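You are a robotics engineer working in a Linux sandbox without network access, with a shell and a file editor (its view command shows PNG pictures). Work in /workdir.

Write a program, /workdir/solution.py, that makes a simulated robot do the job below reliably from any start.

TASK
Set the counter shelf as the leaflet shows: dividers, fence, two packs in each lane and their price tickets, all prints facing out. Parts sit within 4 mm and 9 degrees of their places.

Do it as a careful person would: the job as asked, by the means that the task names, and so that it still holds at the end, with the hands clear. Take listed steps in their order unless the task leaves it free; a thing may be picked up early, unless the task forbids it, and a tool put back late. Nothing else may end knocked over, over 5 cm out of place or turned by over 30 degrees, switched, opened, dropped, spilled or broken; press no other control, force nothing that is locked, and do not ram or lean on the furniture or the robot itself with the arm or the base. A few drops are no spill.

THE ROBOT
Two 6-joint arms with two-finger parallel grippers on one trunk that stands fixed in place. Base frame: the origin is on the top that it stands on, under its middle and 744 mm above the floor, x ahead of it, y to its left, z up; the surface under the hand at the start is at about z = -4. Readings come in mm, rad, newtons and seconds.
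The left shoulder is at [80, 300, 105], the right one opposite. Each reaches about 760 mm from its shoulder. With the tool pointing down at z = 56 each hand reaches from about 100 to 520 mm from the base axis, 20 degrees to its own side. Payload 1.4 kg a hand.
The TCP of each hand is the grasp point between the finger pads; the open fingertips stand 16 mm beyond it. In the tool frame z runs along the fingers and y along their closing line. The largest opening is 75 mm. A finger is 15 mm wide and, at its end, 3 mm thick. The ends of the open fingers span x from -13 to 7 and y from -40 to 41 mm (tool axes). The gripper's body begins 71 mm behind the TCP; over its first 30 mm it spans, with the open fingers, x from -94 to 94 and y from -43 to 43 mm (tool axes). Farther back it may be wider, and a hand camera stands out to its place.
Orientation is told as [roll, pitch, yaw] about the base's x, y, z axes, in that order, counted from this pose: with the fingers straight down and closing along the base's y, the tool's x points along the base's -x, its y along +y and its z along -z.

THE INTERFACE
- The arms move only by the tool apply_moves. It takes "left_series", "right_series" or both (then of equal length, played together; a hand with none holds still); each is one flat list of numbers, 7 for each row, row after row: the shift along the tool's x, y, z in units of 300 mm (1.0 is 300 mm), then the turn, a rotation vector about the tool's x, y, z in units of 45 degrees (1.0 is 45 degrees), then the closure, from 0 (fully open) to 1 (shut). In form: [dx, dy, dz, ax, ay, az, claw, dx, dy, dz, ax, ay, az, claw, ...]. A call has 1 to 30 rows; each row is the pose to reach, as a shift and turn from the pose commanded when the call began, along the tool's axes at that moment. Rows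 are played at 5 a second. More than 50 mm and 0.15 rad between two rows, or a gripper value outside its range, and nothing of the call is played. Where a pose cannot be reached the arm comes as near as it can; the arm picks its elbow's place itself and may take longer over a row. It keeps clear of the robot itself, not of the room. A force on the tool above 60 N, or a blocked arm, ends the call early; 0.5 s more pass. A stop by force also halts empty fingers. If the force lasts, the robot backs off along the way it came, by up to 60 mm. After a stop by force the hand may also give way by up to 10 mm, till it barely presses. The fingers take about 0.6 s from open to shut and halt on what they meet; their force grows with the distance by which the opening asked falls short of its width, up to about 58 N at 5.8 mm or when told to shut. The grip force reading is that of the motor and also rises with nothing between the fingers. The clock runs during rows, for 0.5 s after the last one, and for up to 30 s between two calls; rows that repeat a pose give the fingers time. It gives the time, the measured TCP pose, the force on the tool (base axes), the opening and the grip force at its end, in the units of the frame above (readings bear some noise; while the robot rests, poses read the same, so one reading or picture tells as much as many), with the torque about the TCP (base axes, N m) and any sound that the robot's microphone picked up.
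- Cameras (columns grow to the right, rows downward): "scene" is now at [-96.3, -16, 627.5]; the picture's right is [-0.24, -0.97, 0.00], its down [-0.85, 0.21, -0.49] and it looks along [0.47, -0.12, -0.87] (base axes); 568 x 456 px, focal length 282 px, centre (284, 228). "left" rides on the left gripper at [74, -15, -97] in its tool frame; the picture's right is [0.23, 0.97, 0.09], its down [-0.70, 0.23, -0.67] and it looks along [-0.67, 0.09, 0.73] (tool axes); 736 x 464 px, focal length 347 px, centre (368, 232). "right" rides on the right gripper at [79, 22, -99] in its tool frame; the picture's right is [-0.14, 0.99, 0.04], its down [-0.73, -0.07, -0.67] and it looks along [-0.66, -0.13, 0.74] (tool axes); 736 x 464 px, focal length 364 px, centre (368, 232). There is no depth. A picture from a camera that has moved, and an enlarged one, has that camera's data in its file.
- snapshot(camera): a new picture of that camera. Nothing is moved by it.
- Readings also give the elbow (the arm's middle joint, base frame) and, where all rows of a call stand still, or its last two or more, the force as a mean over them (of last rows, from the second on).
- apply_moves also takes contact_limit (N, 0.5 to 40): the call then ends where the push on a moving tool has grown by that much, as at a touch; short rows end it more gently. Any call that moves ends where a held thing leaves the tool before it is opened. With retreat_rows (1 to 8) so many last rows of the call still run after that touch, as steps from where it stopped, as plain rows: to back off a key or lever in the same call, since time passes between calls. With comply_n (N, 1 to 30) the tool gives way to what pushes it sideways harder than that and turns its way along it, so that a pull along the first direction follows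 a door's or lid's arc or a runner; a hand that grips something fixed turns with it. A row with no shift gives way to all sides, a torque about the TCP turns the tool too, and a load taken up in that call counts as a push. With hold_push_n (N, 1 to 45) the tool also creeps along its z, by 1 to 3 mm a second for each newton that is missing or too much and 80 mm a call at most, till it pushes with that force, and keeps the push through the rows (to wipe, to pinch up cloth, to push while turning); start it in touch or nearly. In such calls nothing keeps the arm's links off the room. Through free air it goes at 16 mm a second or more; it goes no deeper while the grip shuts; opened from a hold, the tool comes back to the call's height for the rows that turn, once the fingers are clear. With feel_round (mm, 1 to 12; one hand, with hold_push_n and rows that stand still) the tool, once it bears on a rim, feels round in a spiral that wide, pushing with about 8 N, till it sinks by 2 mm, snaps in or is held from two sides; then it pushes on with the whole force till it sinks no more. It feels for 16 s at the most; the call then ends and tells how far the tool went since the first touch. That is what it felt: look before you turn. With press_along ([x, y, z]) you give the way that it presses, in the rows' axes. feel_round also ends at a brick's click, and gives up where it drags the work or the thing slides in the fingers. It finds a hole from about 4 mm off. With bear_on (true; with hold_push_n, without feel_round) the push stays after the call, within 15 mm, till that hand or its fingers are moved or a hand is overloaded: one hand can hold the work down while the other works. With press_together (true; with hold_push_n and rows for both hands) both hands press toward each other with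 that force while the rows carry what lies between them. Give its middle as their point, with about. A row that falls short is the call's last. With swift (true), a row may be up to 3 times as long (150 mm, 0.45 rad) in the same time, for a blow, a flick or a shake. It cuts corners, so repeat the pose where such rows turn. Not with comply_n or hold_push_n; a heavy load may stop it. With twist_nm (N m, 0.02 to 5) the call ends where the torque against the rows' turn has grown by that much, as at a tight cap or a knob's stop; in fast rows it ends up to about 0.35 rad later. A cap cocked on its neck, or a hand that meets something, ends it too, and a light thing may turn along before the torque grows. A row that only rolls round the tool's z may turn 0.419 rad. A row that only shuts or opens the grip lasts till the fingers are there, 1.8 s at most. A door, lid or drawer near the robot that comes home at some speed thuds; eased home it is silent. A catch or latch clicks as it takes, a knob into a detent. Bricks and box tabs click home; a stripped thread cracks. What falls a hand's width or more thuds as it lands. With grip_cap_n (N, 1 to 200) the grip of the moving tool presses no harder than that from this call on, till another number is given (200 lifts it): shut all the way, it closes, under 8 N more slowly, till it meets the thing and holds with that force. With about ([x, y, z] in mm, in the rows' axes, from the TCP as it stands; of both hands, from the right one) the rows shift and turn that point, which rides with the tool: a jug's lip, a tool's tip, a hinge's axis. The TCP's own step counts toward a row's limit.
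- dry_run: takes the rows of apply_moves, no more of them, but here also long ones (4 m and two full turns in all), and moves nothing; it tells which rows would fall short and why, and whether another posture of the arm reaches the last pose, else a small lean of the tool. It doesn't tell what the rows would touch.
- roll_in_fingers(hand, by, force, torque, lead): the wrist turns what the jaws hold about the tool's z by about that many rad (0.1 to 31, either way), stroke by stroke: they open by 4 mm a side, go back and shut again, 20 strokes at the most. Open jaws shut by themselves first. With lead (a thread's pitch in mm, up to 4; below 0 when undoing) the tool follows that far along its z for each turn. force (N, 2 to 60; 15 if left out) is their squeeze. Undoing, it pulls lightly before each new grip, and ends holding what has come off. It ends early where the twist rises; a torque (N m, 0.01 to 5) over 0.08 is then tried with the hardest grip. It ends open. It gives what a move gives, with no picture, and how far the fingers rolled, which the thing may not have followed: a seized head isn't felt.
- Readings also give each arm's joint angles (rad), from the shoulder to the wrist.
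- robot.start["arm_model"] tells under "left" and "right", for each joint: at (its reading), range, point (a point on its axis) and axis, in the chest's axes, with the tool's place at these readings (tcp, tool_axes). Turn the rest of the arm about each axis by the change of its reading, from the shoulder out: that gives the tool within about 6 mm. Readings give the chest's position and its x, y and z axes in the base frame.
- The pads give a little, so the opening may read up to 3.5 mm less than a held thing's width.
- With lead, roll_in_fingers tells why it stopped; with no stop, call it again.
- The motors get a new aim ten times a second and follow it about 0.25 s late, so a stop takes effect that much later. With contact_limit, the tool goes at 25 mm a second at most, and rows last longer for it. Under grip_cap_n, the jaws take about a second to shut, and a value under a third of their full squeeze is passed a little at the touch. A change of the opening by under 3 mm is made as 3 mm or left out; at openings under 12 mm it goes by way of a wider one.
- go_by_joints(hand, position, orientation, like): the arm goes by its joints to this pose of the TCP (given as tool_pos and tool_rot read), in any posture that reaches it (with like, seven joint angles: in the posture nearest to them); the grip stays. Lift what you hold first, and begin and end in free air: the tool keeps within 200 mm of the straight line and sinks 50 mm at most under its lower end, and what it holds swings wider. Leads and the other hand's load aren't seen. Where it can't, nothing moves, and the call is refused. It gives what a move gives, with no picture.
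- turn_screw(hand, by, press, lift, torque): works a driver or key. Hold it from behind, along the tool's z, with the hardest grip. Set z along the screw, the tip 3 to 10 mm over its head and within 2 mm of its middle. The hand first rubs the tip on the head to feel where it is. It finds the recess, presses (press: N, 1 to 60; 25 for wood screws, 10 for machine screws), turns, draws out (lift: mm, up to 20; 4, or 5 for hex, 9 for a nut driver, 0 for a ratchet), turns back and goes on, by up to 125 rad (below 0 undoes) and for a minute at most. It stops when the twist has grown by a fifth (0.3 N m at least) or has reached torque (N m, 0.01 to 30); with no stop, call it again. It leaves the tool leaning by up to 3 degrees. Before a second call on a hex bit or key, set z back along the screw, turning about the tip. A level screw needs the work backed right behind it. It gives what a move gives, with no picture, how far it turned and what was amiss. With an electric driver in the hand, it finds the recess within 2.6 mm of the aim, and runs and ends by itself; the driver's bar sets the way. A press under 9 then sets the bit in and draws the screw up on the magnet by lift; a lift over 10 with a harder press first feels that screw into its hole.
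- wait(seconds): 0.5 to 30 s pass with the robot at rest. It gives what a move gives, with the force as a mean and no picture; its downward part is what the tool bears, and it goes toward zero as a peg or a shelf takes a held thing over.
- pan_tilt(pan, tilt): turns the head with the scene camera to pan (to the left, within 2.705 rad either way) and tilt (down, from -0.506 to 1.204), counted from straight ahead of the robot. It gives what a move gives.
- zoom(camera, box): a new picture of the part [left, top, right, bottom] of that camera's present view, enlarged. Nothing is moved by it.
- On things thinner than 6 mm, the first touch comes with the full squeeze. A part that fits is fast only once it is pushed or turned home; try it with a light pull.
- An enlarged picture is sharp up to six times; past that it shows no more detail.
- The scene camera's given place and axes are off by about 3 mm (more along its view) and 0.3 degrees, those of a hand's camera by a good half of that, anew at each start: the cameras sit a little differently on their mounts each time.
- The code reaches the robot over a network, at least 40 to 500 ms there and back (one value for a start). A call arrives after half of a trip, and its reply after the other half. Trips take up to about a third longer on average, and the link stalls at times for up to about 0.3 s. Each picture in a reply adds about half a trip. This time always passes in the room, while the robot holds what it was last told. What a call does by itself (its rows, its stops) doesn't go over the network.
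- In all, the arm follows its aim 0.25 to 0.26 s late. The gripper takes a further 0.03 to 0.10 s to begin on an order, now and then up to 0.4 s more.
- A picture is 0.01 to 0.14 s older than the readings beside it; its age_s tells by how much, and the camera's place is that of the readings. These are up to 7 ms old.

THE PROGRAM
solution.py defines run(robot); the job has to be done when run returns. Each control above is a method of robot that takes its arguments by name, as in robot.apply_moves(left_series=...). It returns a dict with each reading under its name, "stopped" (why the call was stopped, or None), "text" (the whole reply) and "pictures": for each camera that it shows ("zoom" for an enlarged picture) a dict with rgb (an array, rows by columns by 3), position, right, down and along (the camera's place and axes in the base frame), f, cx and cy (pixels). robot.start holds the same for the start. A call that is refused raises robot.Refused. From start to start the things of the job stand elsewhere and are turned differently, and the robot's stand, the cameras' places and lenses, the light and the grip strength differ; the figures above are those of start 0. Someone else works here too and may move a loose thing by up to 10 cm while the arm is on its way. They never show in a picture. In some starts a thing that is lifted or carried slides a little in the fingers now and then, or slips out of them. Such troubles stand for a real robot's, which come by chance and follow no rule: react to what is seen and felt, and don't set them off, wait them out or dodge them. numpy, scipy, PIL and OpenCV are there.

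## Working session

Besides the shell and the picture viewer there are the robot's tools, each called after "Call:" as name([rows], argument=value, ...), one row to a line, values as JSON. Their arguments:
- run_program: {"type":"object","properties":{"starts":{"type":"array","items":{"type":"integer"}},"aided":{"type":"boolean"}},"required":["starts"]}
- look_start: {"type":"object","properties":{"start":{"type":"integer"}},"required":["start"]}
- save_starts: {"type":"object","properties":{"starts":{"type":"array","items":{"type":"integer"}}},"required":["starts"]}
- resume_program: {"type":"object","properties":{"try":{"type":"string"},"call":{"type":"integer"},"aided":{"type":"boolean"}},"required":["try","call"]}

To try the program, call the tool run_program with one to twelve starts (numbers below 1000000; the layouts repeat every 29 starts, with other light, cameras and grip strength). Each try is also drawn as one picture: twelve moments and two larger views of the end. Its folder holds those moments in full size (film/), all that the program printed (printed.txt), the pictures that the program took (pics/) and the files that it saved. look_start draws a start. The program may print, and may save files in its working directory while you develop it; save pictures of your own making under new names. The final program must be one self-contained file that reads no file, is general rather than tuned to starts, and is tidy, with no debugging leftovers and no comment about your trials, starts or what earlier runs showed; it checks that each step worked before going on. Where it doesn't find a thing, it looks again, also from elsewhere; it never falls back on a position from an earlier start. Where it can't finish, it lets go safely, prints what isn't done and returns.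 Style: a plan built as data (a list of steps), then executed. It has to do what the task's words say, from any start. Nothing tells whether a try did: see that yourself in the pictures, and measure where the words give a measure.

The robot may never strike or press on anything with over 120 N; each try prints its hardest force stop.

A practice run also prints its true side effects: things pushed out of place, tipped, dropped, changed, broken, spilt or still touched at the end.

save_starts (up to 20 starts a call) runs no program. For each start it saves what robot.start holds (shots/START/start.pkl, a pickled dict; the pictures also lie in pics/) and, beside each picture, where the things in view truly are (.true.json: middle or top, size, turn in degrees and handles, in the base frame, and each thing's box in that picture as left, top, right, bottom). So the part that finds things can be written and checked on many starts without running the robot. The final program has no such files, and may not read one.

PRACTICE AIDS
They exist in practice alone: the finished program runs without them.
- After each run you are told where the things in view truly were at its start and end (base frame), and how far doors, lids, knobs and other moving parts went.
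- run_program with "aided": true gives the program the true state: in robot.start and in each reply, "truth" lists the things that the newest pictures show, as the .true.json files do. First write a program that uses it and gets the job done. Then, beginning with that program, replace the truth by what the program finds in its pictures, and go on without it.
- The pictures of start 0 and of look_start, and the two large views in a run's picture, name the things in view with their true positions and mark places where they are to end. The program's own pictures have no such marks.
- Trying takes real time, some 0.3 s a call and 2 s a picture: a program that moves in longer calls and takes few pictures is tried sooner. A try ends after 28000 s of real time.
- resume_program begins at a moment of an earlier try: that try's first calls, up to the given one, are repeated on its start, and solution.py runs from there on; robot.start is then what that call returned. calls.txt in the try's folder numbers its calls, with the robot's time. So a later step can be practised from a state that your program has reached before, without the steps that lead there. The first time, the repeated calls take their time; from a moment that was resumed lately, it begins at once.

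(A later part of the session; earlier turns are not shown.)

```bash
cd /workdir; cat src/60_plan.py src/70_rig.py
```

```text
# ---------------------------------------------------------------------------
# Choosing grips and routes
# ---------------------------------------------------------------------------

PARKED = np.array([0, -0.6, 1.5, -0.2, 0, 0])
STRETCHED = np.array([0, 0.2, 0.8, -0.2, 0, 0])
READY = np.array([0, -0.45, 1.5, 1.2, 0, 0])
FINGERTIP = np.array([0.0, 0.0, 15.0])
# How deep the fingertips go down a part's faces, and how far off its middle.
GRIP_DEPTHS = {"pack": (22, 16), "divider": (20, 15), "fence": (16,), "ticket": (15, 12)}
GRIP_OFFSETS = {"pack": (0, 9), "divider": (0, 14, 28), "fence": (15, 34), "ticket": (0, 10)}
GRIP_TILTS = np.radians((0, 10, 20, 28, 35, 41, 46, 52))
# How much wider than the part the open fingers stand, at the least and at the most.
LEAST_PLAY, MOST_PLAY = 7.0, 18.0
# How high over its seat a part is clear of what guides it there.
ENTRY_HEIGHT = {"pack": 53.0, "divider": 35.0, "fence": 21.0, "ticket": 16.0}
# With the hand this clear of the robot's own body, there is no need to ask the robot.
SURELY_ALLOWED = 26.0


@dataclass(eq=False)
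class Grip:
    tool: np.ndarray  # the tool's pose in the part's frame
    width: float
    depth: float
    cost: float


def grips_on(part):
    half, out = part.half, []
    for closing, flip, tilt, offset, depth in itertools.product(
            (0, 1) if part.kind == "pack" else (1,), (-1, 1), {*GRIP_TILTS, *-GRIP_TILTS},
            {side * offset for offset in GRIP_OFFSETS[part.kind] for side in (-1, 1)}, GRIP_DEPTHS[part.kind]):
        y, along = flip * np.eye(3)[closing], np.eye(3)[1 - closing]
        z = along * math.sin(tilt) - UP * math.cos(tilt)
        tip = along * (offset + 7 * math.sin(tilt)) + UP * (half[2] - depth)
        tool = pose(tip - FINGERTIP[2] * z, np.column_stack([np.cross(y, z), y, z]))
        cost = 1.5 * tilt ** 2 + abs(offset) / 30 + (GRIP_DEPTHS[part.kind][0] - depth) / 8
        cost += sum(gap(tool, failed.tool)[1] < 0.3 for failed in part.failed_grips)
        out.append(Grip(tool, 2 * half[closing], depth, cost))
    return out


class Site:
    """A pose in which a part rests, with the shifts to its entry and to where it hovers clear of its neighbours."""

    def __init__(self, world, part, at, slant=0.0):
        self.at, self.seat = at, world.seat_of(at)
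        self.slant = pose(rotation=rot_x(slant))  # how the hand leans across the part as it takes it
        self.slotted = self.seat is not None and part.kind != "pack"
        self.foot = np.array([*at[:2, 3], part.body(at).corners()[..., 2].min()])
        self.entry = UP * (17.0 if self.seat is None else ENTRY_HEIGHT[part.kind]) * part.scale
        ways = np.array([(aside * math.cos(turn), aside * math.sin(turn), up) for up in (8, 22, 40)
                         for aside in (0, 12, 24) for turn in np.arange(8) * math.pi / 4 + yaw_of(at)])
        others = bodies(world.known, [part]) + world.clutter + POLE.grown(8) + joined(map(stand_body, HANDS))
        start, half, end = (part.body([shifted(at, self.entry + share * way) for way in ways]).clearance(others, 18)
                            for share in (0, 0.5, 1))
        merit = end + 3 * np.minimum(half - start, 0) - 0.12 * ways[:, 2] - 0.25 * np.hypot(*ways[:, :2].T)
        self.hover = self.entry + ways[merit.argmax()]

    def postures(self, arm, grip, margin=0.05, lean=0.0):
        """The postures at rest, with the fingers clear of the part, at the entry and hovering; or None."""
        tool, out = self.at @ grip.tool @ self.slant, []
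        for shift, pivot in ((0 * UP, self.foot), (UP * (grip.depth + 20), apply(tool, FINGERTIP)),
                             (self.entry, self.foot), (self.hover, self.foot)):
            out.append(arm.reach_leaning(shifted(tool, shift), pivot + shift, lean + shift[2] / 260, margin))
            if out[-1] is None:
                return None
        return np.array(out)


class Room:
    """The room that one arm has among the things, the walls and the rest of the robot."""

    def __init__(self, world, arm, but=()):
        self.arm, other = arm, HANDS[arm.hand == "left"]
        self.things = bodies(world.known, but)
        self.fixed = self.things + world.clutter + world.walls + boxes([(-150, 1000), (-1500, 1500), (-60, TABLE)])
        self.pillars = (POLE + joined(map(pillar_body, HANDS))).placed(pose(arm.errors[8:11]))
        self.robot = POLE.grown(13) + stand_body(other) + arm_body(other, PARKED)

    def gaps(self, postures, opening, load=Boxes()):
        """For each posture, by how much the load, the fingers, the hand, the links and the robot itself are clear."""
        arm, count = self.arm, len(postures)
        gripper, fingers = gripper_body(opening, arm.mount[:3, 3]), 2 * len(FINGER)
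        near = (gripper + load).placed([arm.tool(q) for q in postures])
        near = near.clearance(self.fixed + self.pillars, 60).reshape(count, -1)
        links = arm_body(arm.hand, [q + arm.bend(q, arm.errors) for q in postures]).placed(pose(arm.errors[8:11]))
        links = links.clearance(self.fixed + self.robot, 70).reshape(count, -1)
        own = []
        for q, row in zip(postures, near):
            joints, _, tool = chain(arm.hand, q)
            rest = stand_body(arm.hand) + arm_body(arm.hand, q)[:4] + self.robot
            spaces = (gripper + load).placed(tool).clearance(rest, 40)
            body, camera, held = np.split(spaces, [len(gripper) - 2, len(gripper)])
            row[len(gripper):] = np.minimum(row[len(gripper):], held + 5)
            own.append(min(body.min() + 6, camera.min() + 16, (joints[4] - arm.base) @ rot_z(q[0])[:, 0] - 30))
        return np.column_stack([near[:, len(gripper):].min(axis=1, initial=60), near[:, :fingers].min(axis=1),
                                near[:, fingers:len(gripper)].min(axis=1) - 3, links[:, 2:].min(axis=1) - 15, own])

    def site_cost(self, part, grip, site):
        """How awkward it is to have the part at this site in this grip; infinite if it can't be done."""
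        postures = site.postures(self.arm, grip)
        if postures is None:
            return math.inf
        gaps = self.gaps(postures, grip.width + LEAST_PLAY, part.body(inverse(grip.tool)))
        gaps[:3, 0] = 60
        least = gaps.min(axis=0)
        if least.min() < 0 or not all(self.arm.is_allowed(self.arm, q) for q in postures[gaps[:, 4] < SURELY_ALLOWED]):
            return math.inf
        outline, eye = part.shape.rows[::12, :3] * part.scale, (grip.tool @ self.arm.mount)[:3, 3]
        hidden = np.mean([self.things.hide(apply(site.at, eye) + shift, apply(site.at, outline) + shift).any(axis=1)
                          for shift in (0 * UP, site.entry)])
        to_limits = np.minimum(postures[0] - Q_LOW, Q_HIGH - postures[0])
        tight = np.concatenate([1 - least / (10, 5, 14, 40, 42), 1 - to_limits / 0.25]).clip(0)
        stretch = np.linalg.norm(site.at[:2, 3] - self.arm.base[:2]) - 330
        return float(2 * tight @ tight + 3 * hidden ** 2 + (stretch / 250) ** 2)

    def exits(self, q):
        """The posture itself, and postures in which the tool has risen from there."""
        tool = self.arm.tool(q)
        shifts = [tool[:3, :3] @ aside * (1, 1, 0) + UP * up for up in (45, 110)
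                  for aside in ((0, 0, 0), (40, 0, 0), (-40, 0, 0), (0, 40, 0), (0, -40, 0))]
        risen = [self.arm.reach_leaning(shifted(tool, shift), tool[:3, 3] + shift, 0.6) for shift in shifts]
        swung = [q - by * np.array(joints) for by in (0.25, 0.5) for joints in ((0, 1, 0, 0, 0, 0), (0, 0, 1.4, 0, 0, 0))]
        return [q, *(each for each in risen + swung if each is not None and np.all(each > Q_LOW + 0.05))]

    def route(self, start, goal, opening, load=Boxes(), margin=24.0):
        """Postures that lead from start to goal clear of everything, or None. Near its ends the way may be narrow."""
        margins = (margin,) * 4 + (SURELY_ALLOWED + 6,)
        ends = self.gaps([start, goal], opening, load)

        @cache
        def clear(a, b, share):
            path = np.linspace(a, b, 2 + int(way_length([a, b]) / 25))
            for some in (path[first::4] for first in (2, 0, 1, 3) if first < len(path)):
                wanted = np.minimum(*(gaps + 0.06 * (np.abs(some - end) @ LEVERS)[:, None]
                                      for gaps, end in zip(ends, (start, goal)))).clip(max=margins)
                if np.any(self.gaps(some, opening, load) < wanted - (1 - share) * np.maximum(wanted, 6)):
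                    return False
            return True

        ways = []
        for a, b in itertools.product(self.exits(start), self.exits(goal)):
            ways += [[start, a, *(np.r_[end[0], via[1:5], end[5]] for via in vias for end in (a, b)), b, goal]
                     for vias in ((), (READY,), (PARKED,))]
        for share, way in itertools.product((0.85, 0.45), sorted(ways, key=way_length)):
            legs = [(tuple(a), tuple(b)) for a, b in zip(way, way[1:])]
            if all(clear(*leg, share) for leg in (legs[0], legs[-1], *legs[1:-1])):
                return way
        return None


@dataclass(eq=False)
class Move:
    """A part to be taken in a grip at one site and left at another. A part that is held has no source."""
    arm: Arm
    part: Thing
    grip: Grip
    source: Site
    target: Site
    cost: float

    def present_hold(self, world):
        return [(0.0, Room(world, self.arm), self.grip, None)]

    def has_routes(self, world):
        arm, grip = self.arm, self.grip
        take, put = (site.postures(arm, grip) if site else [arm.q] * 4 for site in (self.source, self.target))
        return (Room(world, arm, [self.part]).route(take[3], put[3], grip.width, self.part.body(inverse(grip.tool)))
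                and Room(world, arm).route(arm.q, take[1], grip.width + LEAST_PLAY))


def best_of_each_sort(options):
    """Of (cost, room, grip, site), the cheapest for each arm, site and rough turn of the tool."""
    sorts = {}
    for option in sorted(options, key=lambda each: each[0]):
        cost, room, grip, site = option
        if cost < math.inf:
            sorts.setdefault((room, site, *np.sign(grip.tool[:3, 1:3].round(2)).ravel()), option)
    return list(sorts.values())


def relay_moves(world, part, takes, puts, shunned=Boxes()):
    """Moves to a free spot of the table, from where a hand can take the part as its place needs it."""
    takes, puts, guesses = best_of_each_sort(takes), best_of_each_sort(puts), []

    def rough(option, at):
        cost, room, grip, _ = option
        q = room.arm.reach(at @ grip.tool, 0.2)
        stretch = np.linalg.norm(at[:2, 3] - room.arm.base[:2]) - 330
        return math.inf if q is None else cost + grip.cost + (stretch / 250) ** 2 + 0.1 * q[5] ** 2

    for at, space in world.free_poses(part, shunned) if takes and puts else ():
        pair = [min(((rough(option, at), option) for option in options), key=lambda each: each[0])
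                for options in (takes, puts)]
        guesses.append((pair[0][0] + pair[1][0] + 12 / space, at, pair[0][1], pair[1][1]))
    moves = []
    for guess, at, take, put in sorted(guesses, key=lambda each: each[0])[:60]:
        if guess < math.inf and len(moves) < 8:
            site = Site(world, part, at)
            cost = guess + sum(room.site_cost(part, grip, site) for _, room, grip, _ in (take, put))
            if cost < math.inf:
                moves.append(Move(take[1].arm, part, take[2], take[3], site, cost + (1.5 if part.kind == "pack" else 5)))
    return moves


def best_move(world, moves):
    moves = sorted(moves, key=lambda each: each.cost)[:6]
    return next((move for move in moves if move.cost < math.inf and move.has_routes(world)), None)


def ways_to_hold(world, arms, part, site):
    """Each grip of each arm on the part at this site, as (cost, room, grip, site)."""
    return [(room.site_cost(part, grip, site), room, grip, site)
            for room in [Room(world, arm, [part]) for arm in arms] for grip in grips_on(part)]


def ways_to_take(world, arms, part):
    """The ways to hold a part where it is. If all are cramped, the hand may also slant a little."""
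    ways = ways_to_hold(world, arms, part, Site(world, part, part.at))
    for slant in (-0.06, 0.06) if min(way[0] for way in ways) > 2.5 else ():
        ways += [(cost + 0.3, *rest) for cost, *rest in ways_to_hold(world, arms, part, Site(world, part, part.at, slant))]
    return ways


def choose_move(world, arms, parts, seat, begun=None):
    """The best move that brings one of these parts to its seat in the shelf, or to a spot on the way there.

    With a move that is begun, the part stays in its grip.
    """
    moves, options = [], []
    for part in parts:
        targets = [Site(world, part, world.shelf.at @ seat @ turn) for turn in part.likenesses]
        takes = begun.present_hold(world) if begun else ways_to_take(world, arms, part)
        moves += [Move(room.arm, part, grip, source, target, cost + grip.cost + room.site_cost(part, grip, target))
                  for cost, room, grip, source in takes if cost < math.inf for target in targets]
        options.append((part, takes, targets))
    direct = best_move(world, moves)
    if direct and (begun or direct.cost < 3.5):
        return direct
    relay = best_move(world, [move for part, takes, targets in options for move in relay_moves(
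        world, part, takes, [put for target in targets for put in ways_to_hold(world, arms, part, target)])])
    return min(filter(None, (direct, relay)), key=lambda each: each.cost, default=None)


def choose_clearing_move(world, arms, part):
    """A move that takes a pack away from beside the part, or None."""
    packs = [each for each in world.loose if each.kind == "pack" and each is not part and gap(each.at, part.at)[0] < 150]
    for pack in sorted(packs, key=lambda each: gap(each.at, part.at)[0]):
        takes = ways_to_take(world, arms, pack)
        move = best_move(world, relay_moves(world, pack, takes, takes, boxes([(-130, 130)] * 3).placed(part.at)))
        if move:
            return move
    return None


def choose_way_aside(world, begun):
    """The best move that leaves a held part on the table."""
    holds = begun.present_hold(world)
    return best_move(world, relay_moves(world, begun.part, holds, holds))


# ---------------------------------------------------------------------------
# Driving the robot
# ---------------------------------------------------------------------------

# How far friction lets each joint trail its aim. Shaking the aim by this much brings the joint onto it.
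FRICTION = np.array([4, 18, -14, 11, 12, 10]) / 1000
# How far each joint gives under a torque, in rad for each N mm.
COMPLIANCE = 1e-3 / np.array([80, 80, 80, 25, 25, 25])
EMPTY_LIFT = 0.3


class Setback(Exception):
    """Something went otherwise than planned; the job takes stock and tries again."""


class Rig:
    """The robot's controls, in terms of postures and views."""

    def __init__(self, robot):
        self.robot, self.pictures = robot, robot.start["pictures"]
        mounts = [inverse(forward(hand, self.posture_in(robot.start, hand))) @ camera_pose(self.pictures[hand])
                  for hand in HANDS]
        self.arms = [Arm(hand, mount, self.is_allowed) for hand, mount in zip(HANDS, mounts)]
        self.read(robot.start)
        self.aim = {arm: arm.q for arm in self.arms}
        self.trim = {arm: UP * EMPTY_LIFT for arm in self.arms}  # a shift in x and y, and a lift in N
        self.closure = dict.fromkeys(self.arms, 0.0)

    @staticmethod
    def posture_in(reply, hand):
        j, side = reply[f"{hand}_joint angles"], 1 if hand == "left" else -1
        return np.array([-side * j[0], j[1], j[3], j[4], side * (j[5] - math.pi / 2), side * j[6]])

    def read(self, reply):
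        for arm in self.arms:
            arm.arrive(self.posture_in(reply, arm.hand))
            arm.opening = reply[f"{arm.hand}_gripper_width"]
        return reply

    def wake(self):
        """Raise each arm and park it."""
        for arm in self.arms:
            self.pin(arm, arm.q - (0, 0.12, 0, 0, 0, 0))
            q = self.aim[arm]
            self.travel(arm, [q, np.array([q[0], q[1] - 0.4, 1.25, 1.3, 0, q[5]]), PARKED])

    def pin(self, arm, q):
        """Go by the joints to a posture close by, so that the arm's aim is known exactly."""
        tool = forward(arm.hand, q)
        angles = Rotation.from_matrix(tool[:3, :3] @ TOOL_DOWN).as_euler("xyz")
        with suppress(self.robot.Refused):
            self.read(self.robot.go_by_joints(hand=arm.hand, position=tool[:3, 3].tolist(), orientation=angles.tolist()))
            self.aim[arm] = q

    def series(self, arm, postures):
        rows, undo = [], inverse(forward(arm.hand, self.aim[arm]))
        for q in postures:
            step = undo @ forward(arm.hand, q)
            rows += [*step[:3, 3] / 300, *vector_of(step[:3, :3]) * 4 / math.pi, self.closure[arm]]
        return {f"{arm.hand}_series": list(map(float, rows))}

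    def is_allowed(self, arm, q):
        corners = self.aim[arm], READY, np.r_[q[0], 0.25, 1.6, 1.1, q[4:]], q
        way = [each for a, b in zip(corners, corners[1:]) for each in np.linspace(a, b, 4)[1:]]
        way += [q - FRICTION / 2, q + FRICTION / 2]
        with suppress(self.robot.Refused):
            return "short" not in self.robot.dry_run(**self.series(arm, way))["text"]
        return False

    def play(self, arm, postures, **options):
        for first in range(0, len(postures), 30):
            some = postures[first:first + 30]
            try:
                reply = self.read(self.robot.apply_moves(**self.series(arm, some), **options))
            except self.robot.Refused as refusal:
                raise Setback(f"a move was refused: {refusal}") from refusal
            ends_short = f" {len(some)} (row" in reply["text"] or way_length([arm.q, some[-1]]) > 15
            trouble = reply["stopped"] or ("out of reach" in reply["text"] and ends_short and "it fell short")
            self.aim[arm] = arm.q if trouble else some[-1]
            if trouble:
                raise Setback(f"the {arm.hand} arm: {trouble}")

    def trimmed(self, arm, q):
        """The aim that brings the arm to this posture in spite of its sag."""
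        rates, (x, y, lift) = jacobian(arm.hand, q), self.trim[arm]
        shift = np.linalg.lstsq(rates, [x, y, 0, 0, 0, 0], rcond=None)[0].clip(-0.04, 0.04)
        return (q + shift + COMPLIANCE * rates[2] * lift).clip(Q_LOW, Q_HIGH)

    def follow(self, arm, postures):
        self.play(arm, [self.trimmed(arm, q) for q in postures])

    def travel(self, arm, corners):
        corners = [self.aim[arm], *corners[1:]]
        self.follow(arm, [q for a, b in zip(corners, corners[1:]) for q in steps_between(arm.hand, a, b)])

    def glide(self, arm, postures):
        """Go slowly through these postures, shaking off the joints' friction. Returns how far off the last it rests."""
        strengths = np.r_[np.ones(len(postures)), np.linspace(1.5, 0.45, 8), 0]
        shakes = np.outer(strengths * (-1.0) ** np.arange(len(strengths)), FRICTION)
        self.follow(arm, [*postures, *[postures[-1]] * 9] + shakes)
        return (arm.tool() - arm.tool(postures[-1]))[:3, 3]

    def settle(self, arm, postures):
        """Glide through free air, and learn from how far off the arm came to rest."""
        off = self.glide(arm, postures)
        if np.any(np.abs(off) > (8, 8, 18)):
            raise Setback(f"something holds the {arm.hand} arm back")
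        steady = 0.8 * off - 0.5 * off.clip((-1, -1, -2), (1, 1, 2))
        give = COMPLIANCE @ jacobian(arm.hand, arm.q)[2] ** 2
        self.trim[arm] = (self.trim[arm] - steady / (1, 1, give)).clip((-5, -5, -1), (5, 5, 4))

    def bear(self, arm, weight):
        self.trim[arm][2] = EMPTY_LIFT + weight

    def open_to(self, arm, opening, force=200):
        self.closure[arm] = 1 - min(opening / FULL_OPENING, 1.0)
        self.play(arm, [self.aim[arm]] * 3, grip_cap_n=force)

    def body(self):
        """The robot as it stands now."""
        return POLE + joined(stand_body(arm.hand) + arm_body(arm.hand, arm.q + arm.bend(arm.q, arm.errors)).grown(5)
                             + gripper_body(arm.opening, arm.mount[:3, 3]).placed(arm.tool()).grown(2)
                             for arm in self.arms)

    def hand_view(self, arm):
        picture = self.robot.snapshot(camera=arm.hand)["pictures"][arm.hand]
        fingers = gripper_body(arm.opening)[:2 * len(FINGER)].placed(arm.tool()).grown(1.5)
        return View(picture, arm.camera(), fingers + POLE + joined(
            stand_body(each.hand) + arm_body(each.hand, each.q)[:3] for each in self.arms))

    def zoom(self, corner, share):
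        size = np.array(self.pictures["scene"]["rgb"].shape[1::-1])
        box = np.r_[corner * size, (corner + share) * size]
        return self.robot.zoom(camera="scene", box=box.tolist())["pictures"]["zoom"]

    def close_view(self, body):
        """The scene camera's view, enlarged round these boxes."""
        whole = View(self.pictures["scene"])
        places = whole.pixels(body.corners().reshape(-1, 3)) / whole.size
        share = np.clip(np.ptp(places, axis=0).max(), 1 / 6, 1)
        corner = ((places.min(axis=0) + places.max(axis=0) - share) / 2).clip(0, 1 - share)
        return View(self.zoom(corner, share), blockers=self.body())

    def overview(self):
        return View(self.robot.snapshot(camera="scene")["pictures"]["scene"], blockers=self.body())

    def sharp_overview(self):
        """The scene camera's whole view, pieced together from enlarged pictures."""
        tiles = [[self.zoom(np.array([column, row]) / 4, 0.25) for column in range(4)] for row in range(4)]
        pieced = {**tiles[0][0], "rgb": np.vstack([np.hstack([tile["rgb"] for tile in row]) for row in tiles])}
        return View(pieced, blockers=self.body())
```

```bash
cd /workdir; cat src/74_scout.py src/75_work.py
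```

```text
# ---------------------------------------------------------------------------
# Going about and looking round
# ---------------------------------------------------------------------------

ENOUGH_SIGHTINGS = 5


class Scout:
    """Moves the arms through free air, and keeps what is known of the table up to date."""

    def __init__(self, robot):
        self.rig, self.world = Rig(robot), World()
        self.random = np.random.default_rng(0)
        self.unseen = np.ones(GRID[::10, ::10].shape[:2])
        self.given_up = []  # the parts that the last survey didn't find

    def go(self, arm, goal, margin=24.0):
        """Take one arm to a posture; the other one is parked first."""
        for other in self.rig.arms:
            if other is not arm and goal is not PARKED and way_length([other.q, PARKED]) > 40:
                self.go(other, PARKED)
        route = Room(self.world, arm).route(arm.q, goal, arm.opening, arm.load(), margin)
        if route is None:
            raise Setback(f"the {arm.hand} arm finds no free way")
        self.rig.travel(arm, route)

    def park(self):
        for arm in self.rig.arms:
            self.go(arm, PARKED)

    def line(self, arm, goal, pivot, step):
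        """Postures on the straight way of the tool to a pose. Out of reach, it leans about the pivot (tool frame)."""
        start, postures = arm.tool(), []
        distance, angle = gap(start, goal)
        for share in np.linspace(0, 1, 2 + int(max(distance, 150 * angle) / step))[1:]:
            tool = between(start @ pose(pivot), goal @ pose(pivot), share)
            postures.append(arm.reach_leaning(tool @ pose(-pivot), tool[:3, 3], 0.4, 0.015))
        if any(q is None for q in postures):
            raise Setback(f"the {arm.hand} arm can't reach")
        return postures

    def survey(self):
        """Find whatever is missing: with the scene camera, and then with the hands' cameras."""
        world = self.world
        self.park()
        for aside in (PARKED, STRETCHED):
            if aside is PARKED or world.missing:
                for arm in self.rig.arms:
                    self.rig.travel(arm, [arm.q, aside])
                view = world.balance(self.rig.sharp_overview())
                world.take_in_fixtures(view, self.rig.overview())
                if world.lanes:
                    self.take_in(view, 0.1)
        for arm in self.rig.arms:
            self.rig.travel(arm, [arm.q, PARKED])
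        if not world.lanes:
            raise Setback("the shelf or its leaflet is not to be seen")
        for _ in range(6):
            if world.missing:
                self.search()
        self.given_up = world.missing

    def take_in(self, view, left):
        self.world.take_in_parts(view)
        points = level(TABLE + 40, 10)
        self.unseen[view.sees(points.reshape(-1, 3), bodies(self.world.known)).reshape(self.unseen.shape)] *= left

    def search(self):
        """Look with a hand's camera where a missing part is likeliest to be."""
        world, points = self.world, level(TABLE + 40, 10)
        weights = self.unseen * np.exp(-(np.linalg.norm(points - world.shelf.at[:3, 3], axis=-1) / 330) ** 2)
        if any(part.kind != "pack" for part in world.missing):
            weights *= 1 + 30 * world.racks[::10, ::10]
        weights[shadow(bodies((world.shelf, world.leaflet)) + world.walls, TABLE)[::10, ::10]] = 0
        weights[points[..., 0] < -60] = 0
        points, weights = points[weights > 0.02 * weights.max()], weights[weights > 0.02 * weights.max()]
        blockers = bodies(world.known)

        def merit(view):
            return weights @ (view.sees(points, blockers, 30) & (np.linalg.norm(points - view.eye, axis=1) < 420))

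        self.take_in(self.look(self.go_to_lookout(merit)), 0.05)

    def lookouts(self, arm, merit):
        """Postures with the hand well above everything, the best first, each with its merit."""
        out = []
        for q in self.random.uniform((-2, -0.6, 0.9, 0.7, -0.5, -1.9), (2, 0.7, 1.9, 1.45, 0.5, 1.9), (1200, 6)):
            tool = arm.tool(q)
            if 180 < tool[2, 3] < 280 and tool[2, 2] < -0.6:
                out.append((merit(View(self.rig.pictures[arm.hand], arm.camera(q), POLE)), q))
        room, margin = Room(self.world, arm), 35 if arm.sightings else 59
        return ((value, q) for value, q in sorted(out, key=lambda each: -each[0])
                if np.all(room.gaps([q], arm.opening) >= (0, margin, margin - 3, 40, 10)))

    def go_to_lookout(self, merit):
        """Take the arm that can have the best view to where it has it. Returns that arm."""
        _, q, arm = max(((*next(self.lookouts(arm, merit), (-1, READY)), arm) for arm in self.rig.arms),
                        key=lambda each: each[0])
        self.calibrate(arm)
        self.go(arm, q)
        return arm

    def calibrate(self, arm):
        """Let an arm learn where it truly is, by looking at the known things from varied postures."""
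        points = self.world.scenery(self.world.known).rows[::12, :3]

        def merit(view):
            return np.sum(view.shows(points, 50) / np.linalg.norm(points - view.eye, axis=1).clip(330) ** 2)

        for _ in range(3 * ENOUGH_SIGHTINGS):
            sightings = arm.sightings
            if sightings >= ENOUGH_SIGHTINGS:
                return
            good = [q for _, q in itertools.islice(self.lookouts(arm, merit), 1 + 10 * sightings)] or [READY]
            self.go(arm, max(good, key=arm.doubt), 30 if sightings else 50)
            self.watch_shelf()
            self.look(arm)
            if arm.sightings == sightings < 3:
                arm.forget()
        raise Setback(f"the {arm.hand} arm can't tell where it is")

    def look(self, arm):
        """The hand's view, set right by the known things in it."""
        view, world = self.rig.hand_view(arm), self.world
        things = [thing for thing in world.known if arm.sightings < ENOUGH_SIGHTINGS or thing is not world.leaflet]
        arm.locate(view, world.scenery(things), 1.5)
        return world.balance(view)

    def look_at_shelf(self, arm):
        """The hand's view, set right by the shelf above all."""
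        view, world = self.look(arm), self.world
        slotted = [part for part in world.parts if part.seat is not None and part.kind != "pack"]
        if arm.locate(view, world.scenery([world.shelf, *slotted]), 0.3) is False:
            raise Setback("the hand's camera doesn't find the shelf")
        return view

    def watch_shelf(self):
        """Follow the shelf with the scene camera, whose view is returned."""
        world, shelf, before = self.world, self.world.shelf, self.world.shelf.at
        blockers = bodies(world.parts) + joined(arm.load().placed(arm.tool()) for arm in self.rig.arms)

        def fit_from(at, spread):
            return Fit([view], shelf.shape, at, shelf.scale, spread * freedom((1, 1, 0), (0, 0, 0.005)),
                       blockers=blockers.grown(1.5)).search(500, 2)

        view = self.rig.close_view(shelf.body().grown(10))
        fit = fit_from(before, 2)
        if fit.seen > 150 and fit.support < 0.65:
            view = world.balance(self.rig.close_view(shelf.body().grown(90)))
            guesses = [before @ pose((x, 0, 0)) for x in (0, -LANE_PITCH, LANE_PITCH)]
            fit = max((fit_from(at, 4) for at in guesses + header_guesses(view, shelf, shelf.scale)),
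                      key=lambda each: (each.support - 0.3) * each.seen)
            if fit.support < 0.5:
                raise Setback("the scene camera doesn't find the shelf")
        if fit.seen > 150:
            world.move_shelf(fit.at)
        distance, angle = gap(before, shelf.at)
        if distance + 140 * angle > 5:
            raise Setback("the shelf has been moved")
        return view

    def watch_loose_parts(self):
        """Note as missing the coloured parts that the scene camera no longer sees where they stood."""
        view = self.world.balance(self.rig.overview())
        for part in self.world.loose:
            blockers = bodies(self.world.known, [part])
            if (part.kind == "pack" and view.sees(part.body().corners()[0, 1::2], blockers).all()
                    and paint(view, part, part.at, blockers, 6)[0] < 0.5):
                self.world.put(part, None)

    def refit(self, part, views, spread, guesses=()):
        """Correct a resting part's pose by these views. Returns whether they show it there; None if they can't."""
        blockers = bodies(self.world.known, [part])
        rise = 0.3 + spread / 2 * (part.seat is None)
        loose = freedom((spread, spread, rise), (0.005, 0.005, spread / 2 / part.half[0]))
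        fit = max((Fit(views, part.shape, at, part.scale, loose, blockers=blockers).search(800, 3)
                   for at in guesses or [part.at]), key=lambda each: each.merit)
        verdict = fit.verdict and any(paint(view, part, fit.at, blockers, 6)[0] > 0.5 for view in views)
        if verdict:
            self.world.put(part, fit.at)
        return verdict

    def inspect(self, part):
        """A hand's view from where one of the part's faces is seen best."""
        blockers, corners = bodies(self.world.known, [part]), apply(part.at, SIGNS[1::2] * part.half * (1, 1, 0.3))

        def merit(view):
            eye = apply(inverse(part.at), view.eye)
            return view.sees(corners, blockers, 40).mean() ** 3 * abs(eye[1]) / (eye @ eye)

        return self.look(self.go_to_lookout(merit))

    def check_facing(self, part):
        """Make sure which side of a part is its front."""
        for _ in range(4):
            unsure = [each for each in self.world.loose if each.kind in PRINTED_STRIPS and each.front < 0.7]
            if part in unsure:
                view = self.inspect(part)
                self.world.note_facing(view, [each for each in unsure if self.refit(each, [view], 1.5)])

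    def review(self):
        """Measure anew where the parts in the shelf are, from above and with the scene camera."""
        world, shelf = self.world, self.world.shelf
        points, blockers = apply(shelf.at, shelf.shape.rows[::12, :3] * shelf.scale), bodies(world.known).grown(-1)

        def merit(view):
            return view.sees(points, blockers, 20).mean() ** 2 / np.linalg.norm(view.eye - shelf.at[:3, 3])

        views = [self.look_at_shelf(self.go_to_lookout(merit))]
        self.park()
        views.append(world.balance(self.watch_shelf()))
        for part in world.parts:
            if part.seat is not None:
                self.refit(part, views, 2.0 if part.kind == "pack" else 0.5)


# ---------------------------------------------------------------------------
# Taking and placing
# ---------------------------------------------------------------------------

GRIP_FORCE = {"pack": 14, "divider": 35, "fence": 45, "ticket": 30}
WEIGHT = {"pack": 0.9, "divider": 0.2, "fence": 0.4, "ticket": 0.1}
# From this height on a part is so far in its slot that it slides home when it is let go.
SLIDES_HOME = {"divider": 6.0, "fence": 6.5, "ticket": 3.5}
# Where to aim, along and across a part, at each try to set it down.
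AIMS = np.array([(0, 0, 0), (0, 0, 0), (0, 1.2, 0), (0, -1.2, 0), (1.8, 0, 0), (-1.8, 0, 0)])


class Worker(Scout):
    """Carries out moves."""

    def __init__(self, robot):
        super().__init__(robot)
        self.move = None
        self.way_out = None  # the shift that frees the hand, while it is among things

    @property
    def is_holding(self):
        return any(arm.part for arm in self.rig.arms)

    def postures(self, site):
        postures = site.postures(self.move.arm, self.move.grip, margin=0.01, lean=0.1)
        if postures is None:
            raise Setback(f"the {self.move.arm.hand} arm can't reach")
        return postures

    def open_at(self, site):
        """Open the fingers as far as the room at this site allows."""
        arm, width = self.move.arm, self.move.grip.width
        space = Room(self.world, arm, [self.move.part]).gaps(self.postures(site)[:2], width + LEAST_PLAY)[:, 1].min()
        self.rig.open_to(arm, width + np.clip(space + LEAST_PLAY / 2, LEAST_PLAY, MOST_PLAY))

    def fingers_hold(self):
        width = self.move.grip.width
        return max(1.5, width - 5) < self.move.arm.opening < width + 3

    def find_again(self, spread):
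        """Check that the part to be taken is where the move has it."""
        arm, part, planned = self.move.arm, self.move.part, self.move.part.at
        view = self.look(arm)
        if (not self.refit(part, [view], spread)
                and self.refit(part, [view, self.scene_view_of(part, planned)], spread) is False):
            self.world.put(part, None)
            raise Setback(f"the {part} is not where it was")
        self.world.note_facing(view, [part])
        if gap(planned, part.at)[1] > 1:
            raise Setback(f"the {part} faces the other way")

    def take(self, move):
        """Go to a part, close in on it by the hand's camera, grip it and lift it clear."""
        arm, part, grip = move.arm, move.part, move.grip
        self.move = move
        self.go(arm, self.postures(move.source)[1])
        self.watch_shelf()
        self.open_at(move.source)
        self.find_again(3.5)
        self.way_out, aim = UP * (grip.depth + 20), grip.tool @ move.source.slant
        for height in (grip.depth + 6, 0):
            for _ in range(3):
                self.rig.settle(arm, self.line(arm, shifted(part.at @ aim, UP * height), FINGERTIP, 4))
                self.find_again(1.5)
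                off = (inverse(arm.tool()) @ shifted(part.at @ aim, UP * height))[:3, 3]
                if np.all(np.abs(off) < (3, 2 if height else 1.3, 2.5)):
                    break
        self.close_on_part()
        tool = arm.tool()
        self.rig.settle(arm, self.line(arm, shifted(tool, move.source.entry), self.foot, 3))
        self.rig.follow(arm, self.line(arm, shifted(tool, move.source.hover), self.foot, 8))
        self.way_out = None

    def close_on_part(self):
        """The fingers bring the part into their middle plane, and leave it as it lies in that plane."""
        arm, part, planned = self.move.arm, self.move.part, inverse(self.move.grip.tool)
        seen = inverse(arm.tool()) @ part.at
        self.rig.open_to(arm, 0, GRIP_FORCE[part.kind])
        self.world.put(part, None)
        if not self.fingers_hold():
            self.open_at(self.move.source)
            raise Setback(f"the fingers missed the {part}")
        swing = vector_of(seen[:3, :3] @ planned[:3, :3].T)[1]
        arm.hold(part, pose(seen[:3, 3] * (1, 0, 1), rot_y(swing) @ planned[:3, :3]))
        self.rig.bear(arm, WEIGHT[part.kind])

    @property
    def foot(self):
        """The middle of the held part's underside, in the tool's frame."""
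        return apply(self.move.arm.held(), -UP * self.move.part.half[2])

    def scene_view_of(self, part, at):
        return self.world.balance(self.rig.close_view(part.body(at).grown(70)))

    def views_at(self, site):
        """The hand's view and the scene camera's view of a site."""
        if site.seat is None:
            return [self.look(self.move.arm), self.scene_view_of(self.move.part, site.at)]
        scene = self.world.balance(self.watch_shelf())
        return [self.look_at_shelf(self.move.arm), scene]

    def check_hold(self):
        """Measure where the held part is."""
        arm, views = self.move.arm, self.views_at(self.move.target)
        verdicts = arm.watch_part(*views, bodies(self.world.known))
        if not self.fingers_hold() or (False in verdicts and True not in verdicts):
            raise Setback(f"the {arm.part} is not seen in the fingers")

    def goal(self, shift):
        """The pose of the tool that has the held part so far from its target."""
        site = self.move.target
        at = site.at if site.seat is None else self.world.shelf.at @ site.seat
        return shifted(at @ inverse(self.move.arm.held()), shift)

    def misses(self, shift):
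        """How far each corner of the held part's foot is off this goal: along, across and up."""
        arm = self.move.arm
        corners = apply(arm.held(), SIGNS[::2] * arm.part.half)
        return (apply(arm.tool(), corners) - apply(self.goal(shift), corners)) @ self.move.target.at[:3, :3]

    def glide_to(self, shift):
        """Bring the held part so far from its target. Returns how far above that the hand stays."""
        return self.rig.glide(self.move.arm, self.line(self.move.arm, self.goal(shift), self.foot, 2.5))[2]

    def line_up(self, aside):
        arm, site = self.move.arm, self.move.target
        for _ in range(4):
            self.rig.settle(arm, self.line(arm, self.goal(site.entry + aside), self.foot, 4))
            self.check_hold()
            if np.all(np.abs(self.misses(site.entry + aside)) < ((1.3, 1.0, 4) if site.slotted else (2, 2, 5))):
                break
        self.way_out = site.entry

    def lower(self, aside, *depths):
        """Lower the held part till it bears, to each of these depths below its target in turn."""
        start = self.move.target.entry[2]
        for height in (*np.linspace(start, -depths[0], 2 + int(start / 11))[1:-1], *np.negative(depths)):
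            lag = self.glide_to(height * UP + aside)
            if lag > 6 or (self.move.target.slotted and height + lag < 1.5):
                break
        return height + lag

    def push_into_slot(self, aside):
        self.lower(aside, 1, 4)
        self.check_hold()
        return self.misses(0 * UP)[:, 2].max() < SLIDES_HOME[self.move.part.kind]

    def stand_on_table(self, aside):
        height = self.lower(aside, 1, 5, 9, 13)
        self.glide_to(height * UP + aside)
        return height < 10

    def stand_in_lane(self, aside):
        if self.lower(aside, -2) > 7:
            return False
        shift = aside + 2 * UP
        for _ in range(2):
            self.check_hold()
            for _ in range(5):
                off = self.move.target.at[:3, :3] @ self.misses(1.2 * UP).mean(axis=0)
                if np.linalg.norm(off[:2]) < 1 and off[2] < 2:
                    break
                shift = shift - 0.4 * off.clip(-2, 2)
                self.glide_to(shift)
        return np.all(np.abs(self.misses(0 * UP).mean(axis=0)) < (2, 2, 4.5))

    def leave(self, move):
        """Carry the held part to the move's target, set it down there, let go and see that it stays."""
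        site, self.move = move.target, move
        set_down = self.push_into_slot if site.slotted else self.stand_on_table if site.seat is None else self.stand_in_lane
        self.go(move.arm, self.postures(site)[3])
        self.check_hold()
        for aside in AIMS @ site.at[:3, :3].T:
            self.line_up(aside)
            if set_down(aside):
                return self.let_go()
        raise Setback(f"the {move.part} doesn't go into its place")

    def let_go(self):
        world, arm, part, site = self.world, self.move.arm, self.move.part, self.move.target
        tool, spread = arm.tool(), 0.7 if site.slotted else 1.5
        guesses = [self.goal(0 * UP) @ arm.held()] + site.slotted * [tool @ arm.held()]
        self.open_at(site)
        arm.hold(None)
        self.rig.bear(arm, 0)
        world.put(part, guesses[0])
        self.way_out = None
        self.rig.glide(arm, self.line(arm, shifted(tool, UP * (self.move.grip.depth + 20)), FINGERTIP, 3))
        views = self.views_at(site)
        if not self.refit(part, views, spread, guesses):
            views = [self.inspect(part), self.scene_view_of(part, part.at)]
            if self.refit(part, views, spread, guesses) is False:
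                world.put(part, None)
                raise Setback(f"the {part} didn't stay where it was put")
        world.note_facing(views[0], [part])

    def back_off(self):
        """After a setback, see whether the part is still held, and draw the hand out from among the things."""
        if self.move is None:
            return
        arm, way, self.way_out = self.move.arm, self.way_out, None
        self.move.part.failed_grips.append(self.move.grip)
        if arm.part and not self.fingers_hold():
            print(f"The {arm.part} has slipped out of the fingers.")
            arm.hold(None)
            self.rig.bear(arm, 0)
        with suppress(Setback):
            if way is not None:
                self.rig.glide(arm, self.line(arm, shifted(arm.tool(), way), FINGERTIP, 3))
            self.go(arm, READY)
            self.rig.pin(arm, READY)
```

```bash
cd /workdir; cat src/80_job.py exp/dbg.py; ls dev exp; ls runs | tail -30
```

```text
# ---------------------------------------------------------------------------
# The plan
# ---------------------------------------------------------------------------

# How far off its place a part may seem: distance and angle, with room for the cameras' errors.
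TOLERANCE = (3.0, math.radians(6))


@dataclass(eq=False)
class Step:
    """One part to be put at (x, y) of the shelf, turned by yaw."""
    stage: str
    kind: str
    colour: str
    x: float
    y: float
    yaw: float = 0.0

    def __str__(self):
        return f"{self.colour or ''} {self.kind}".strip()

    def seat(self, part):
        """The part's pose in the shelf's frame."""
        return pose(np.array([self.x, self.y, SEAT_LEVEL]) * part.scale + UP * part.half[2], rot_z(self.yaw))

    def met_by(self, part):
        return str(part) == str(self) and part.seat is not None and any(
            np.all(np.less(gap(part.seat @ turn, self.seat(part)), TOLERANCE)) for turn in part.likenesses)

    def is_done(self, world):
        return any(map(self.met_by, world.parts))


def build_plan(lanes):
    """The leaflet's steps. In each row the low packs go first, so that the fingers find room beside the others."""
    lane_x = {colour: (lane - 1.5) * LANE_PITCH for lane, colour in enumerate(lanes)}
    plan = [Step("dividers", "divider", None, x, DIVIDER_Y, math.pi / 2) for x in (-LANE_PITCH, 0, LANE_PITCH)]
    plan += [Step("fence", "fence", None, 0, FENCE_Y)]
    for stage, y in (("back row", BACK_ROW_Y), ("front row", FRONT_ROW_Y)):
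        plan += [Step(stage, "pack", colour, lane_x[colour], y) for colour in sorted(lanes, key=PACK_HEIGHT.get)]
    return plan + [Step("tickets", "ticket", colour, lane_x[colour], TICKET_Y) for colour in lanes]


def advance(worker, step, plan):
    """Make one move toward the step's end."""
    world, arms = worker.world, worker.rig.arms
    worker.watch_shelf()
    if worker.is_holding:
        move = choose_move(world, arms, [worker.move.part], step.seat(worker.move.part), worker.move)
        if move is None:
            raise Setback(f"no way is found to set the {step} down")
        return worker.leave(move)
    worker.watch_loose_parts()
    parts = [part for part in world.parts if str(part) == str(step) and not any(each.met_by(part) for each in plan)]
    if all(part.at is None for part in parts) or world.missing != worker.given_up:
        worker.survey()
    parts = [part for part in parts if part.at is not None]
    if not parts:
        raise Setback(f"no {step} is to be seen")
    for part in parts:
        worker.check_facing(part)
    move = choose_move(world, arms, parts, step.seat(parts[0])) or choose_clearing_move(world, arms, parts[0])
    if move is None:
        raise Setback(f"no way is found to bring the {step} to its place")
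    if move.arm.sightings < ENOUGH_SIGHTINGS:
        return worker.calibrate(move.arm)
    worker.take(move)
    worker.watch_shelf()
    return worker.leave(move)


def put_aside(worker):
    """Stand the held part on a free spot of the table."""
    move = choose_way_aside(worker.world, worker.move)
    if move is None:
        raise Setback(f"no spot is found for the {worker.move.part}")
    worker.leave(move)


def persist(worker, is_done, action, *arguments):
    """Repeat an action till its end is reached, or it has met too many setbacks."""
    setbacks = 0
    for _ in range(12):
        if is_done() or setbacks >= 5:
            break
        try:
            action(*arguments)
        except Setback as setback:
            print(f"Setback: {setback}.")
            setbacks += 1
            worker.back_off()
    return is_done()


def work_at(worker, step, plan):
    """Returns whether the hands are free afterwards."""
    persist(worker, lambda: step.is_done(worker.world), advance, worker, step, plan)
    return persist(worker, lambda: not worker.is_holding, put_aside, worker)


def carry_out(worker, stage, plan):
    """Do a stage's steps and check them; what is amiss gets another turn. Returns whether the hands are free."""
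    for _ in range(3):
        if not all(work_at(worker, step, plan) for step in stage):
            return False
        with suppress(Setback):
            worker.review()
        if all(step.is_done(worker.world) for step in stage):
            break
    return True


def run(robot):
    worker = Worker(robot)
    world = worker.world
    worker.rig.wake()
    if not persist(worker, lambda: world.lanes, worker.survey):
        print("Not done: the shelf and its leaflet were not found, so nothing was moved.")
        return
    plan = build_plan(world.lanes)
    for _, stage in itertools.groupby(plan, key=lambda step: step.stage):
        if not carry_out(worker, list(stage), plan):
            break
    undone = [f"{step} ({step.stage})" for step in plan if not step.is_done(world)]
    print(f"Not done: {', '.join(undone)}." if undone else "The shelf is set as the leaflet shows.")


# ---- debug layer (not in the final file)
import pickle, traceback, time
np.set_printoptions(precision=1, suppress=True, linewidth=220)
class D: w=None; t=0; n=0; truth=[]; fit=None; calls=0; last=None; limit=99; steps=0
def _wrap(cls,name,after):
    f=getattr(cls,name)
    def g(self,*a,**k):
        try: r=f(self,*a,**k)
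        except Setback: after(self,'FAIL',*a,**k); raise
        after(self,r,*a,**k); return r
    setattr(cls,name,g)
def _p6(T): return np.r_[T[:3,3],np.degrees(vector_of(T[:3,:3]))]
def _say(*a):
    with open('log.txt','a') as f: _print(f'{D.t:6.0f} c{D.calls}',*a,file=f)
_print=print
def print(*a,**k): _say('PRINT',*a)
_KIND={'shelf divider':'divider','front fence':'fence','tape pack':'red pack','crayon box':'yellow pack','chalk box':'blue pack','glue stick pack':'orange pack'}
class _Spy:
    def __init__(s,r): s._r=r; s.start=r.start; s.Refused=r.Refused
    def __getattr__(s,n):
        f=getattr(s._r,n)
        def g(*a,**k):
            D.calls+=1; r=f(*a,**k)
            with open('replies.pkl','ab') as o: pickle.dump((D.calls,n,k,{a:b for a,b in r.items() if a not in('pictures','truth')},{c:{a:b for a,b in p.items() if a!='rgb'} for c,p in r.get('pictures',{}).items()}),o)
            if r.get('truth'):
                D.truth=r['truth']
                with open('truth.txt','a') as o: _print(D.calls,__import__('json').dumps(r['truth']),file=o)
            if r.get('stopped'): _say('STOPPED',r['stopped'])
            for line in r.get('text','').splitlines():
                if any(w in line.lower() for w in ('sound','thud','click','heard')): _say('SOUND',line[:200])
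            return r
        return g
def _judge(robot):
    seen=[]
    w=D.w.world; rig=D.w.rig
    if not w.lanes: return
    for part in ([(85,120),(-70,-55),(20,50)],[(85,120),(-190,-60),(20,50)],[(-160,160),(-80,80),(0,130)]):
        rig.close_view(boxes(part).placed(w.shelf.at,w.shelf.scale)); t=D.truth
        for x in (t['things'] if isinstance(t,dict) else t):
            if not any(x['name']==y['name'] and np.allclose(x.get('centre',0),y.get('centre',0),atol=2) for y in seen): seen.append(x)
    sh=[x for x in seen if x['name']=='counter shelf']
    if not sh: return
    sh=sh[0]; k=sh['size'][0]/285.6; S=pose((*sh['centre'][:2],sh['foot_top_z'][0]),rot_z(math.radians(sh['yaw']))); out=[]; good=0
    for st in build_plan(w.lanes):
        name=(st.colour+' ' if st.colour else '')+st.kind; best=None
        for x in seen:
            if _KIND.get(x['name'],x['name'].replace(' price',''))==name:
                d=apply(inverse(S),x['centre'])-np.array([st.x*k,st.y*k,15*k+x['size'][2]/2]); a=(x['yaw']-sh['yaw']+180)%360-180
                if st.kind in('divider','fence'): a=(a+90)%180-90
                if best is None or np.linalg.norm(d)<np.linalg.norm(best[0]): best=(d,a,x['tilt'])
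        ok=best is not None and np.linalg.norm(best[0])<3.6 and abs(best[1])<8 and best[2]<8; good+=ok
        _say('JUDGE',name,best,ok)
        if not ok and len(out)<2: out.append(f'{name} {best and (best[0].round(1).tolist(),*best[1:])}')
    _print('judge',good,out[:5])
def _shot(fit,tag):
    D.n+=1
    for k,v in enumerate(fit.views):
        im=v.rgb.copy(); P,W,B,_=fit.edges(v)
        if len(P):
            _,o,c=v.edge_offsets(P,W,B,2); g=c*np.exp(-(o/1.2)**2)>.4
            for u,ok in zip(v.pixels(P),g): cv2.circle(im,tuple(map(int,u*16)),12,(0,255,0) if ok else (255,0,255),-1,cv2.LINE_AA,4)
        cv2.imwrite(f'f{D.n:03d}{tag}{k}.jpg',im[:,:,::-1],[1,80])
    return f'#{D.n} s{fit.support:.2f}/{fit.seen}'
def _set(s,r,*a,**k): D.fit=s
_wrap(Fit,'refine',_set); _wrap(Fit,'search',_set)
def _read(s,r,*a): D.t=r['time']; D.last=r
_wrap(Rig,'read',_read)
def _init(s,r,*a): D.w=s
_wrap(Worker,'__init__',_init)
def _err(part,at):
    """estimate minus truth, in the shelf's axes"""
    t=D.truth; t=t['things'] if isinstance(t,dict) else t; w=D.w.world
    for x in t:
        if x['name']=='counter shelf' and 'centre' in x: D.sh=x
    c=[x for x in t if 'centre' in x and _KIND.get(x['name'],x['name'].replace(' price',''))==str(part)]
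    if not c or at is None or not hasattr(D,'sh'): return ''
    k=D.sh['size'][0]/285.6; S=pose((*D.sh['centre'][:2],D.sh['centre'][2]-64*k),rot_z(math.radians(D.sh['yaw'])))
    mine=(inverse(w.shelf.at)@at)[:3,3]*k/w.shelf.scale
    d,x=min(((mine-apply(inverse(S),x['centre']),x) for x in c),key=lambda e:np.linalg.norm(e[0]))
    return f"ERR {d} t{x['tilt']}"
_ch=lambda:D.fit.change[:6]*[1,1,1,57,57,57]
_wrap(Arm,'locate',lambda s,r,v,sc,noise:_say('  locate' if noise>1 else '  shelf',s.hand[0],r,_shot(D.fit,'loc') if not r or s.sightings<6 or noise<1 else f's{D.fit.support:.2f}/{D.fit.seen}',_ch()))
_wrap(Arm,'watch_part',lambda s,r,*a:_say('  part',r,s.errors[SLIDE]*[1,1,1,57,57,57]))
_wrap(Scout,'watch_shelf',lambda s,r,*a:(r=='FAIL' or D.fit.support<.65 or np.abs(D.fit.change[:2]).max()>.6) and _say('  watch',_shot(D.fit,'w'),D.fit.change[[0,1,5]]*[1,1,57]))
_wrap(Scout,'refit',lambda s,r,p,*a,**k:_say('  refit',p,r,_shot(D.fit,'re'),_ch(),f'front {p.front:.1f}',p.seat is not None and _p6(p.seat),_err(p,p.at)))
def _hold(s,r,*a,**k):
    m=s.move; T=m.arm.tool()@m.arm.held()
    _say('  hold',m.part.kind,_p6(m.arm.held()@m.grip.tool),'foot',_p6(inverse(m.target.at@pose(-UP*m.part.half[2]))@T@pose(-UP*m.part.half[2])),_err(m.part,T),'F',D.last[m.arm.hand+'_force'])
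_wrap(Worker,'check_hold',_hold)
_wrap(Rig,'glide',lambda s,r,arm,P:_say('  glide',len(P),'off',(arm.tool(arm.q)-arm.tool(P[-1]))[:3,3],'trim',s.trim[arm]))
_wrap(Rig,'open_to',lambda s,r,arm,o,*a:_say('  open',round(o,1),arm.opening,D.last[arm.hand+'_grasp_force']))
_wrap(Scout,'survey',lambda s,r,*a:_say('survey missing',[str(p) for p in s.world.missing]))
_wrap(Scout,'search',lambda s,r,*a:_say('search missing',[str(p) for p in s.world.missing]))
_choose=choose_move
def choose_move(world,arms,parts,*a,**k):
    m=_choose(world,arms,parts,*a,**k); D.n+=1
    pickle.dump(_plain((world,arms,parts,a)),open(f'state{D.n:03d}.pkl','wb')) if m is None else 0
    _say('MOVE',parts[0],m and (m.arm.hand,'shelf' if m.target.seat is not None else 'relay',round(float(m.cost),1),m.source and m.source.at[:2,3].round().tolist(),m.target.at[:2,3].round().tolist(),'z',m.grip.tool[:3,2].round(2).tolist(),'y',m.grip.tool[:3,1].round().tolist()))
    return m
def _plain(o):
    if isinstance(o,(World,Arm,Thing,Boxes,Shape,Grip,Move,Site)): return {'__c':type(o).__name__,'__id':id(o),**{k:_plain(v) for k,v in vars(o).items() if k!='is_allowed'}}
    if isinstance(o,(list,tuple)): return [_plain(v) for v in o]
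    return o
_carry=work_at
class _Stop(BaseException): pass
def work_at(worker,step,*a):
    if step.is_done(worker.world): return True
    if D.steps>=D.limit: raise _Stop
    D.steps+=1; r=_carry(worker,step,*a); _say('STEP',step.kind,step.colour,step.is_done(worker.world)); return r
_run=run
def run(robot):
    spy=_Spy(robot); pickle.dump(robot.start,open('start.pkl','wb'))
    try: _run(spy)
    except _Stop: pass
    except Exception: traceback.print_exc(file=__import__('sys').stdout,limit=-3); _say(traceback.format_exc())
    for a in D.w.rig.arms: _say(a.hand,a.errors[:20]*np.repeat([1000,1,1000,1,1000],[8,3,3,3,3]))
    _print('cpu',round(time.process_time()),'calls',D.calls)
    if D.truth:
        _judge(robot); robot.pan_tilt(pan=2.6,tilt=-.5)
dev:
a3.py
aim.py
aim2.py
armerr.py
b1.py
b2.py
b3.py
b4.py
ba.py
cache
d1.py
d20.py
d21.py
d6.py
d7.py
drops.py
e1.py
ed.py
ek.py
errs.py
fit0.pkl
fit1.pkl
g1.py
g2.py
g3.py
g4.py
jumps.py
ld.py
lg.sh
lib.py
m.py
mk.sh
mkd.sh
mm.py
mont.py
n1.py
o1.py
o2.py
o3.py
o4.py
o5.py
o6.py
old
p1.py
p2.py
p3.py
p4.py
par.sh
r1.py
r2.py
r3.py
replay.py
replay2.py
rp.py
s1.py
s2.py
s3.py
s4.py
s5.py
s6.py
s7.py
s8.py
shelfp.py
st.py
sum.py
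sv.py
t1.py
tr.py
truth.pkl
tt.py
w1.py
w2.py
w3.py

exp:
base.py
dbg.py
e1.py
e2.py
e20.py
e21.py
e3.py
e4.py
e5.py
e6.py
025_start3
025_start4
025_start5
025_start6
025_start7
025_start8
026_start10
026_start2
026_start3
026_start5
027_start0
028_start0
029_start5
030_start0
031_start0
031_start14
031_start4
031_start7
032_start29
032_start30
032_start35
032_start37
032_start40
032_start41
032_start42
032_start44
032_start46
032_start47
032_start48
032_start53
```

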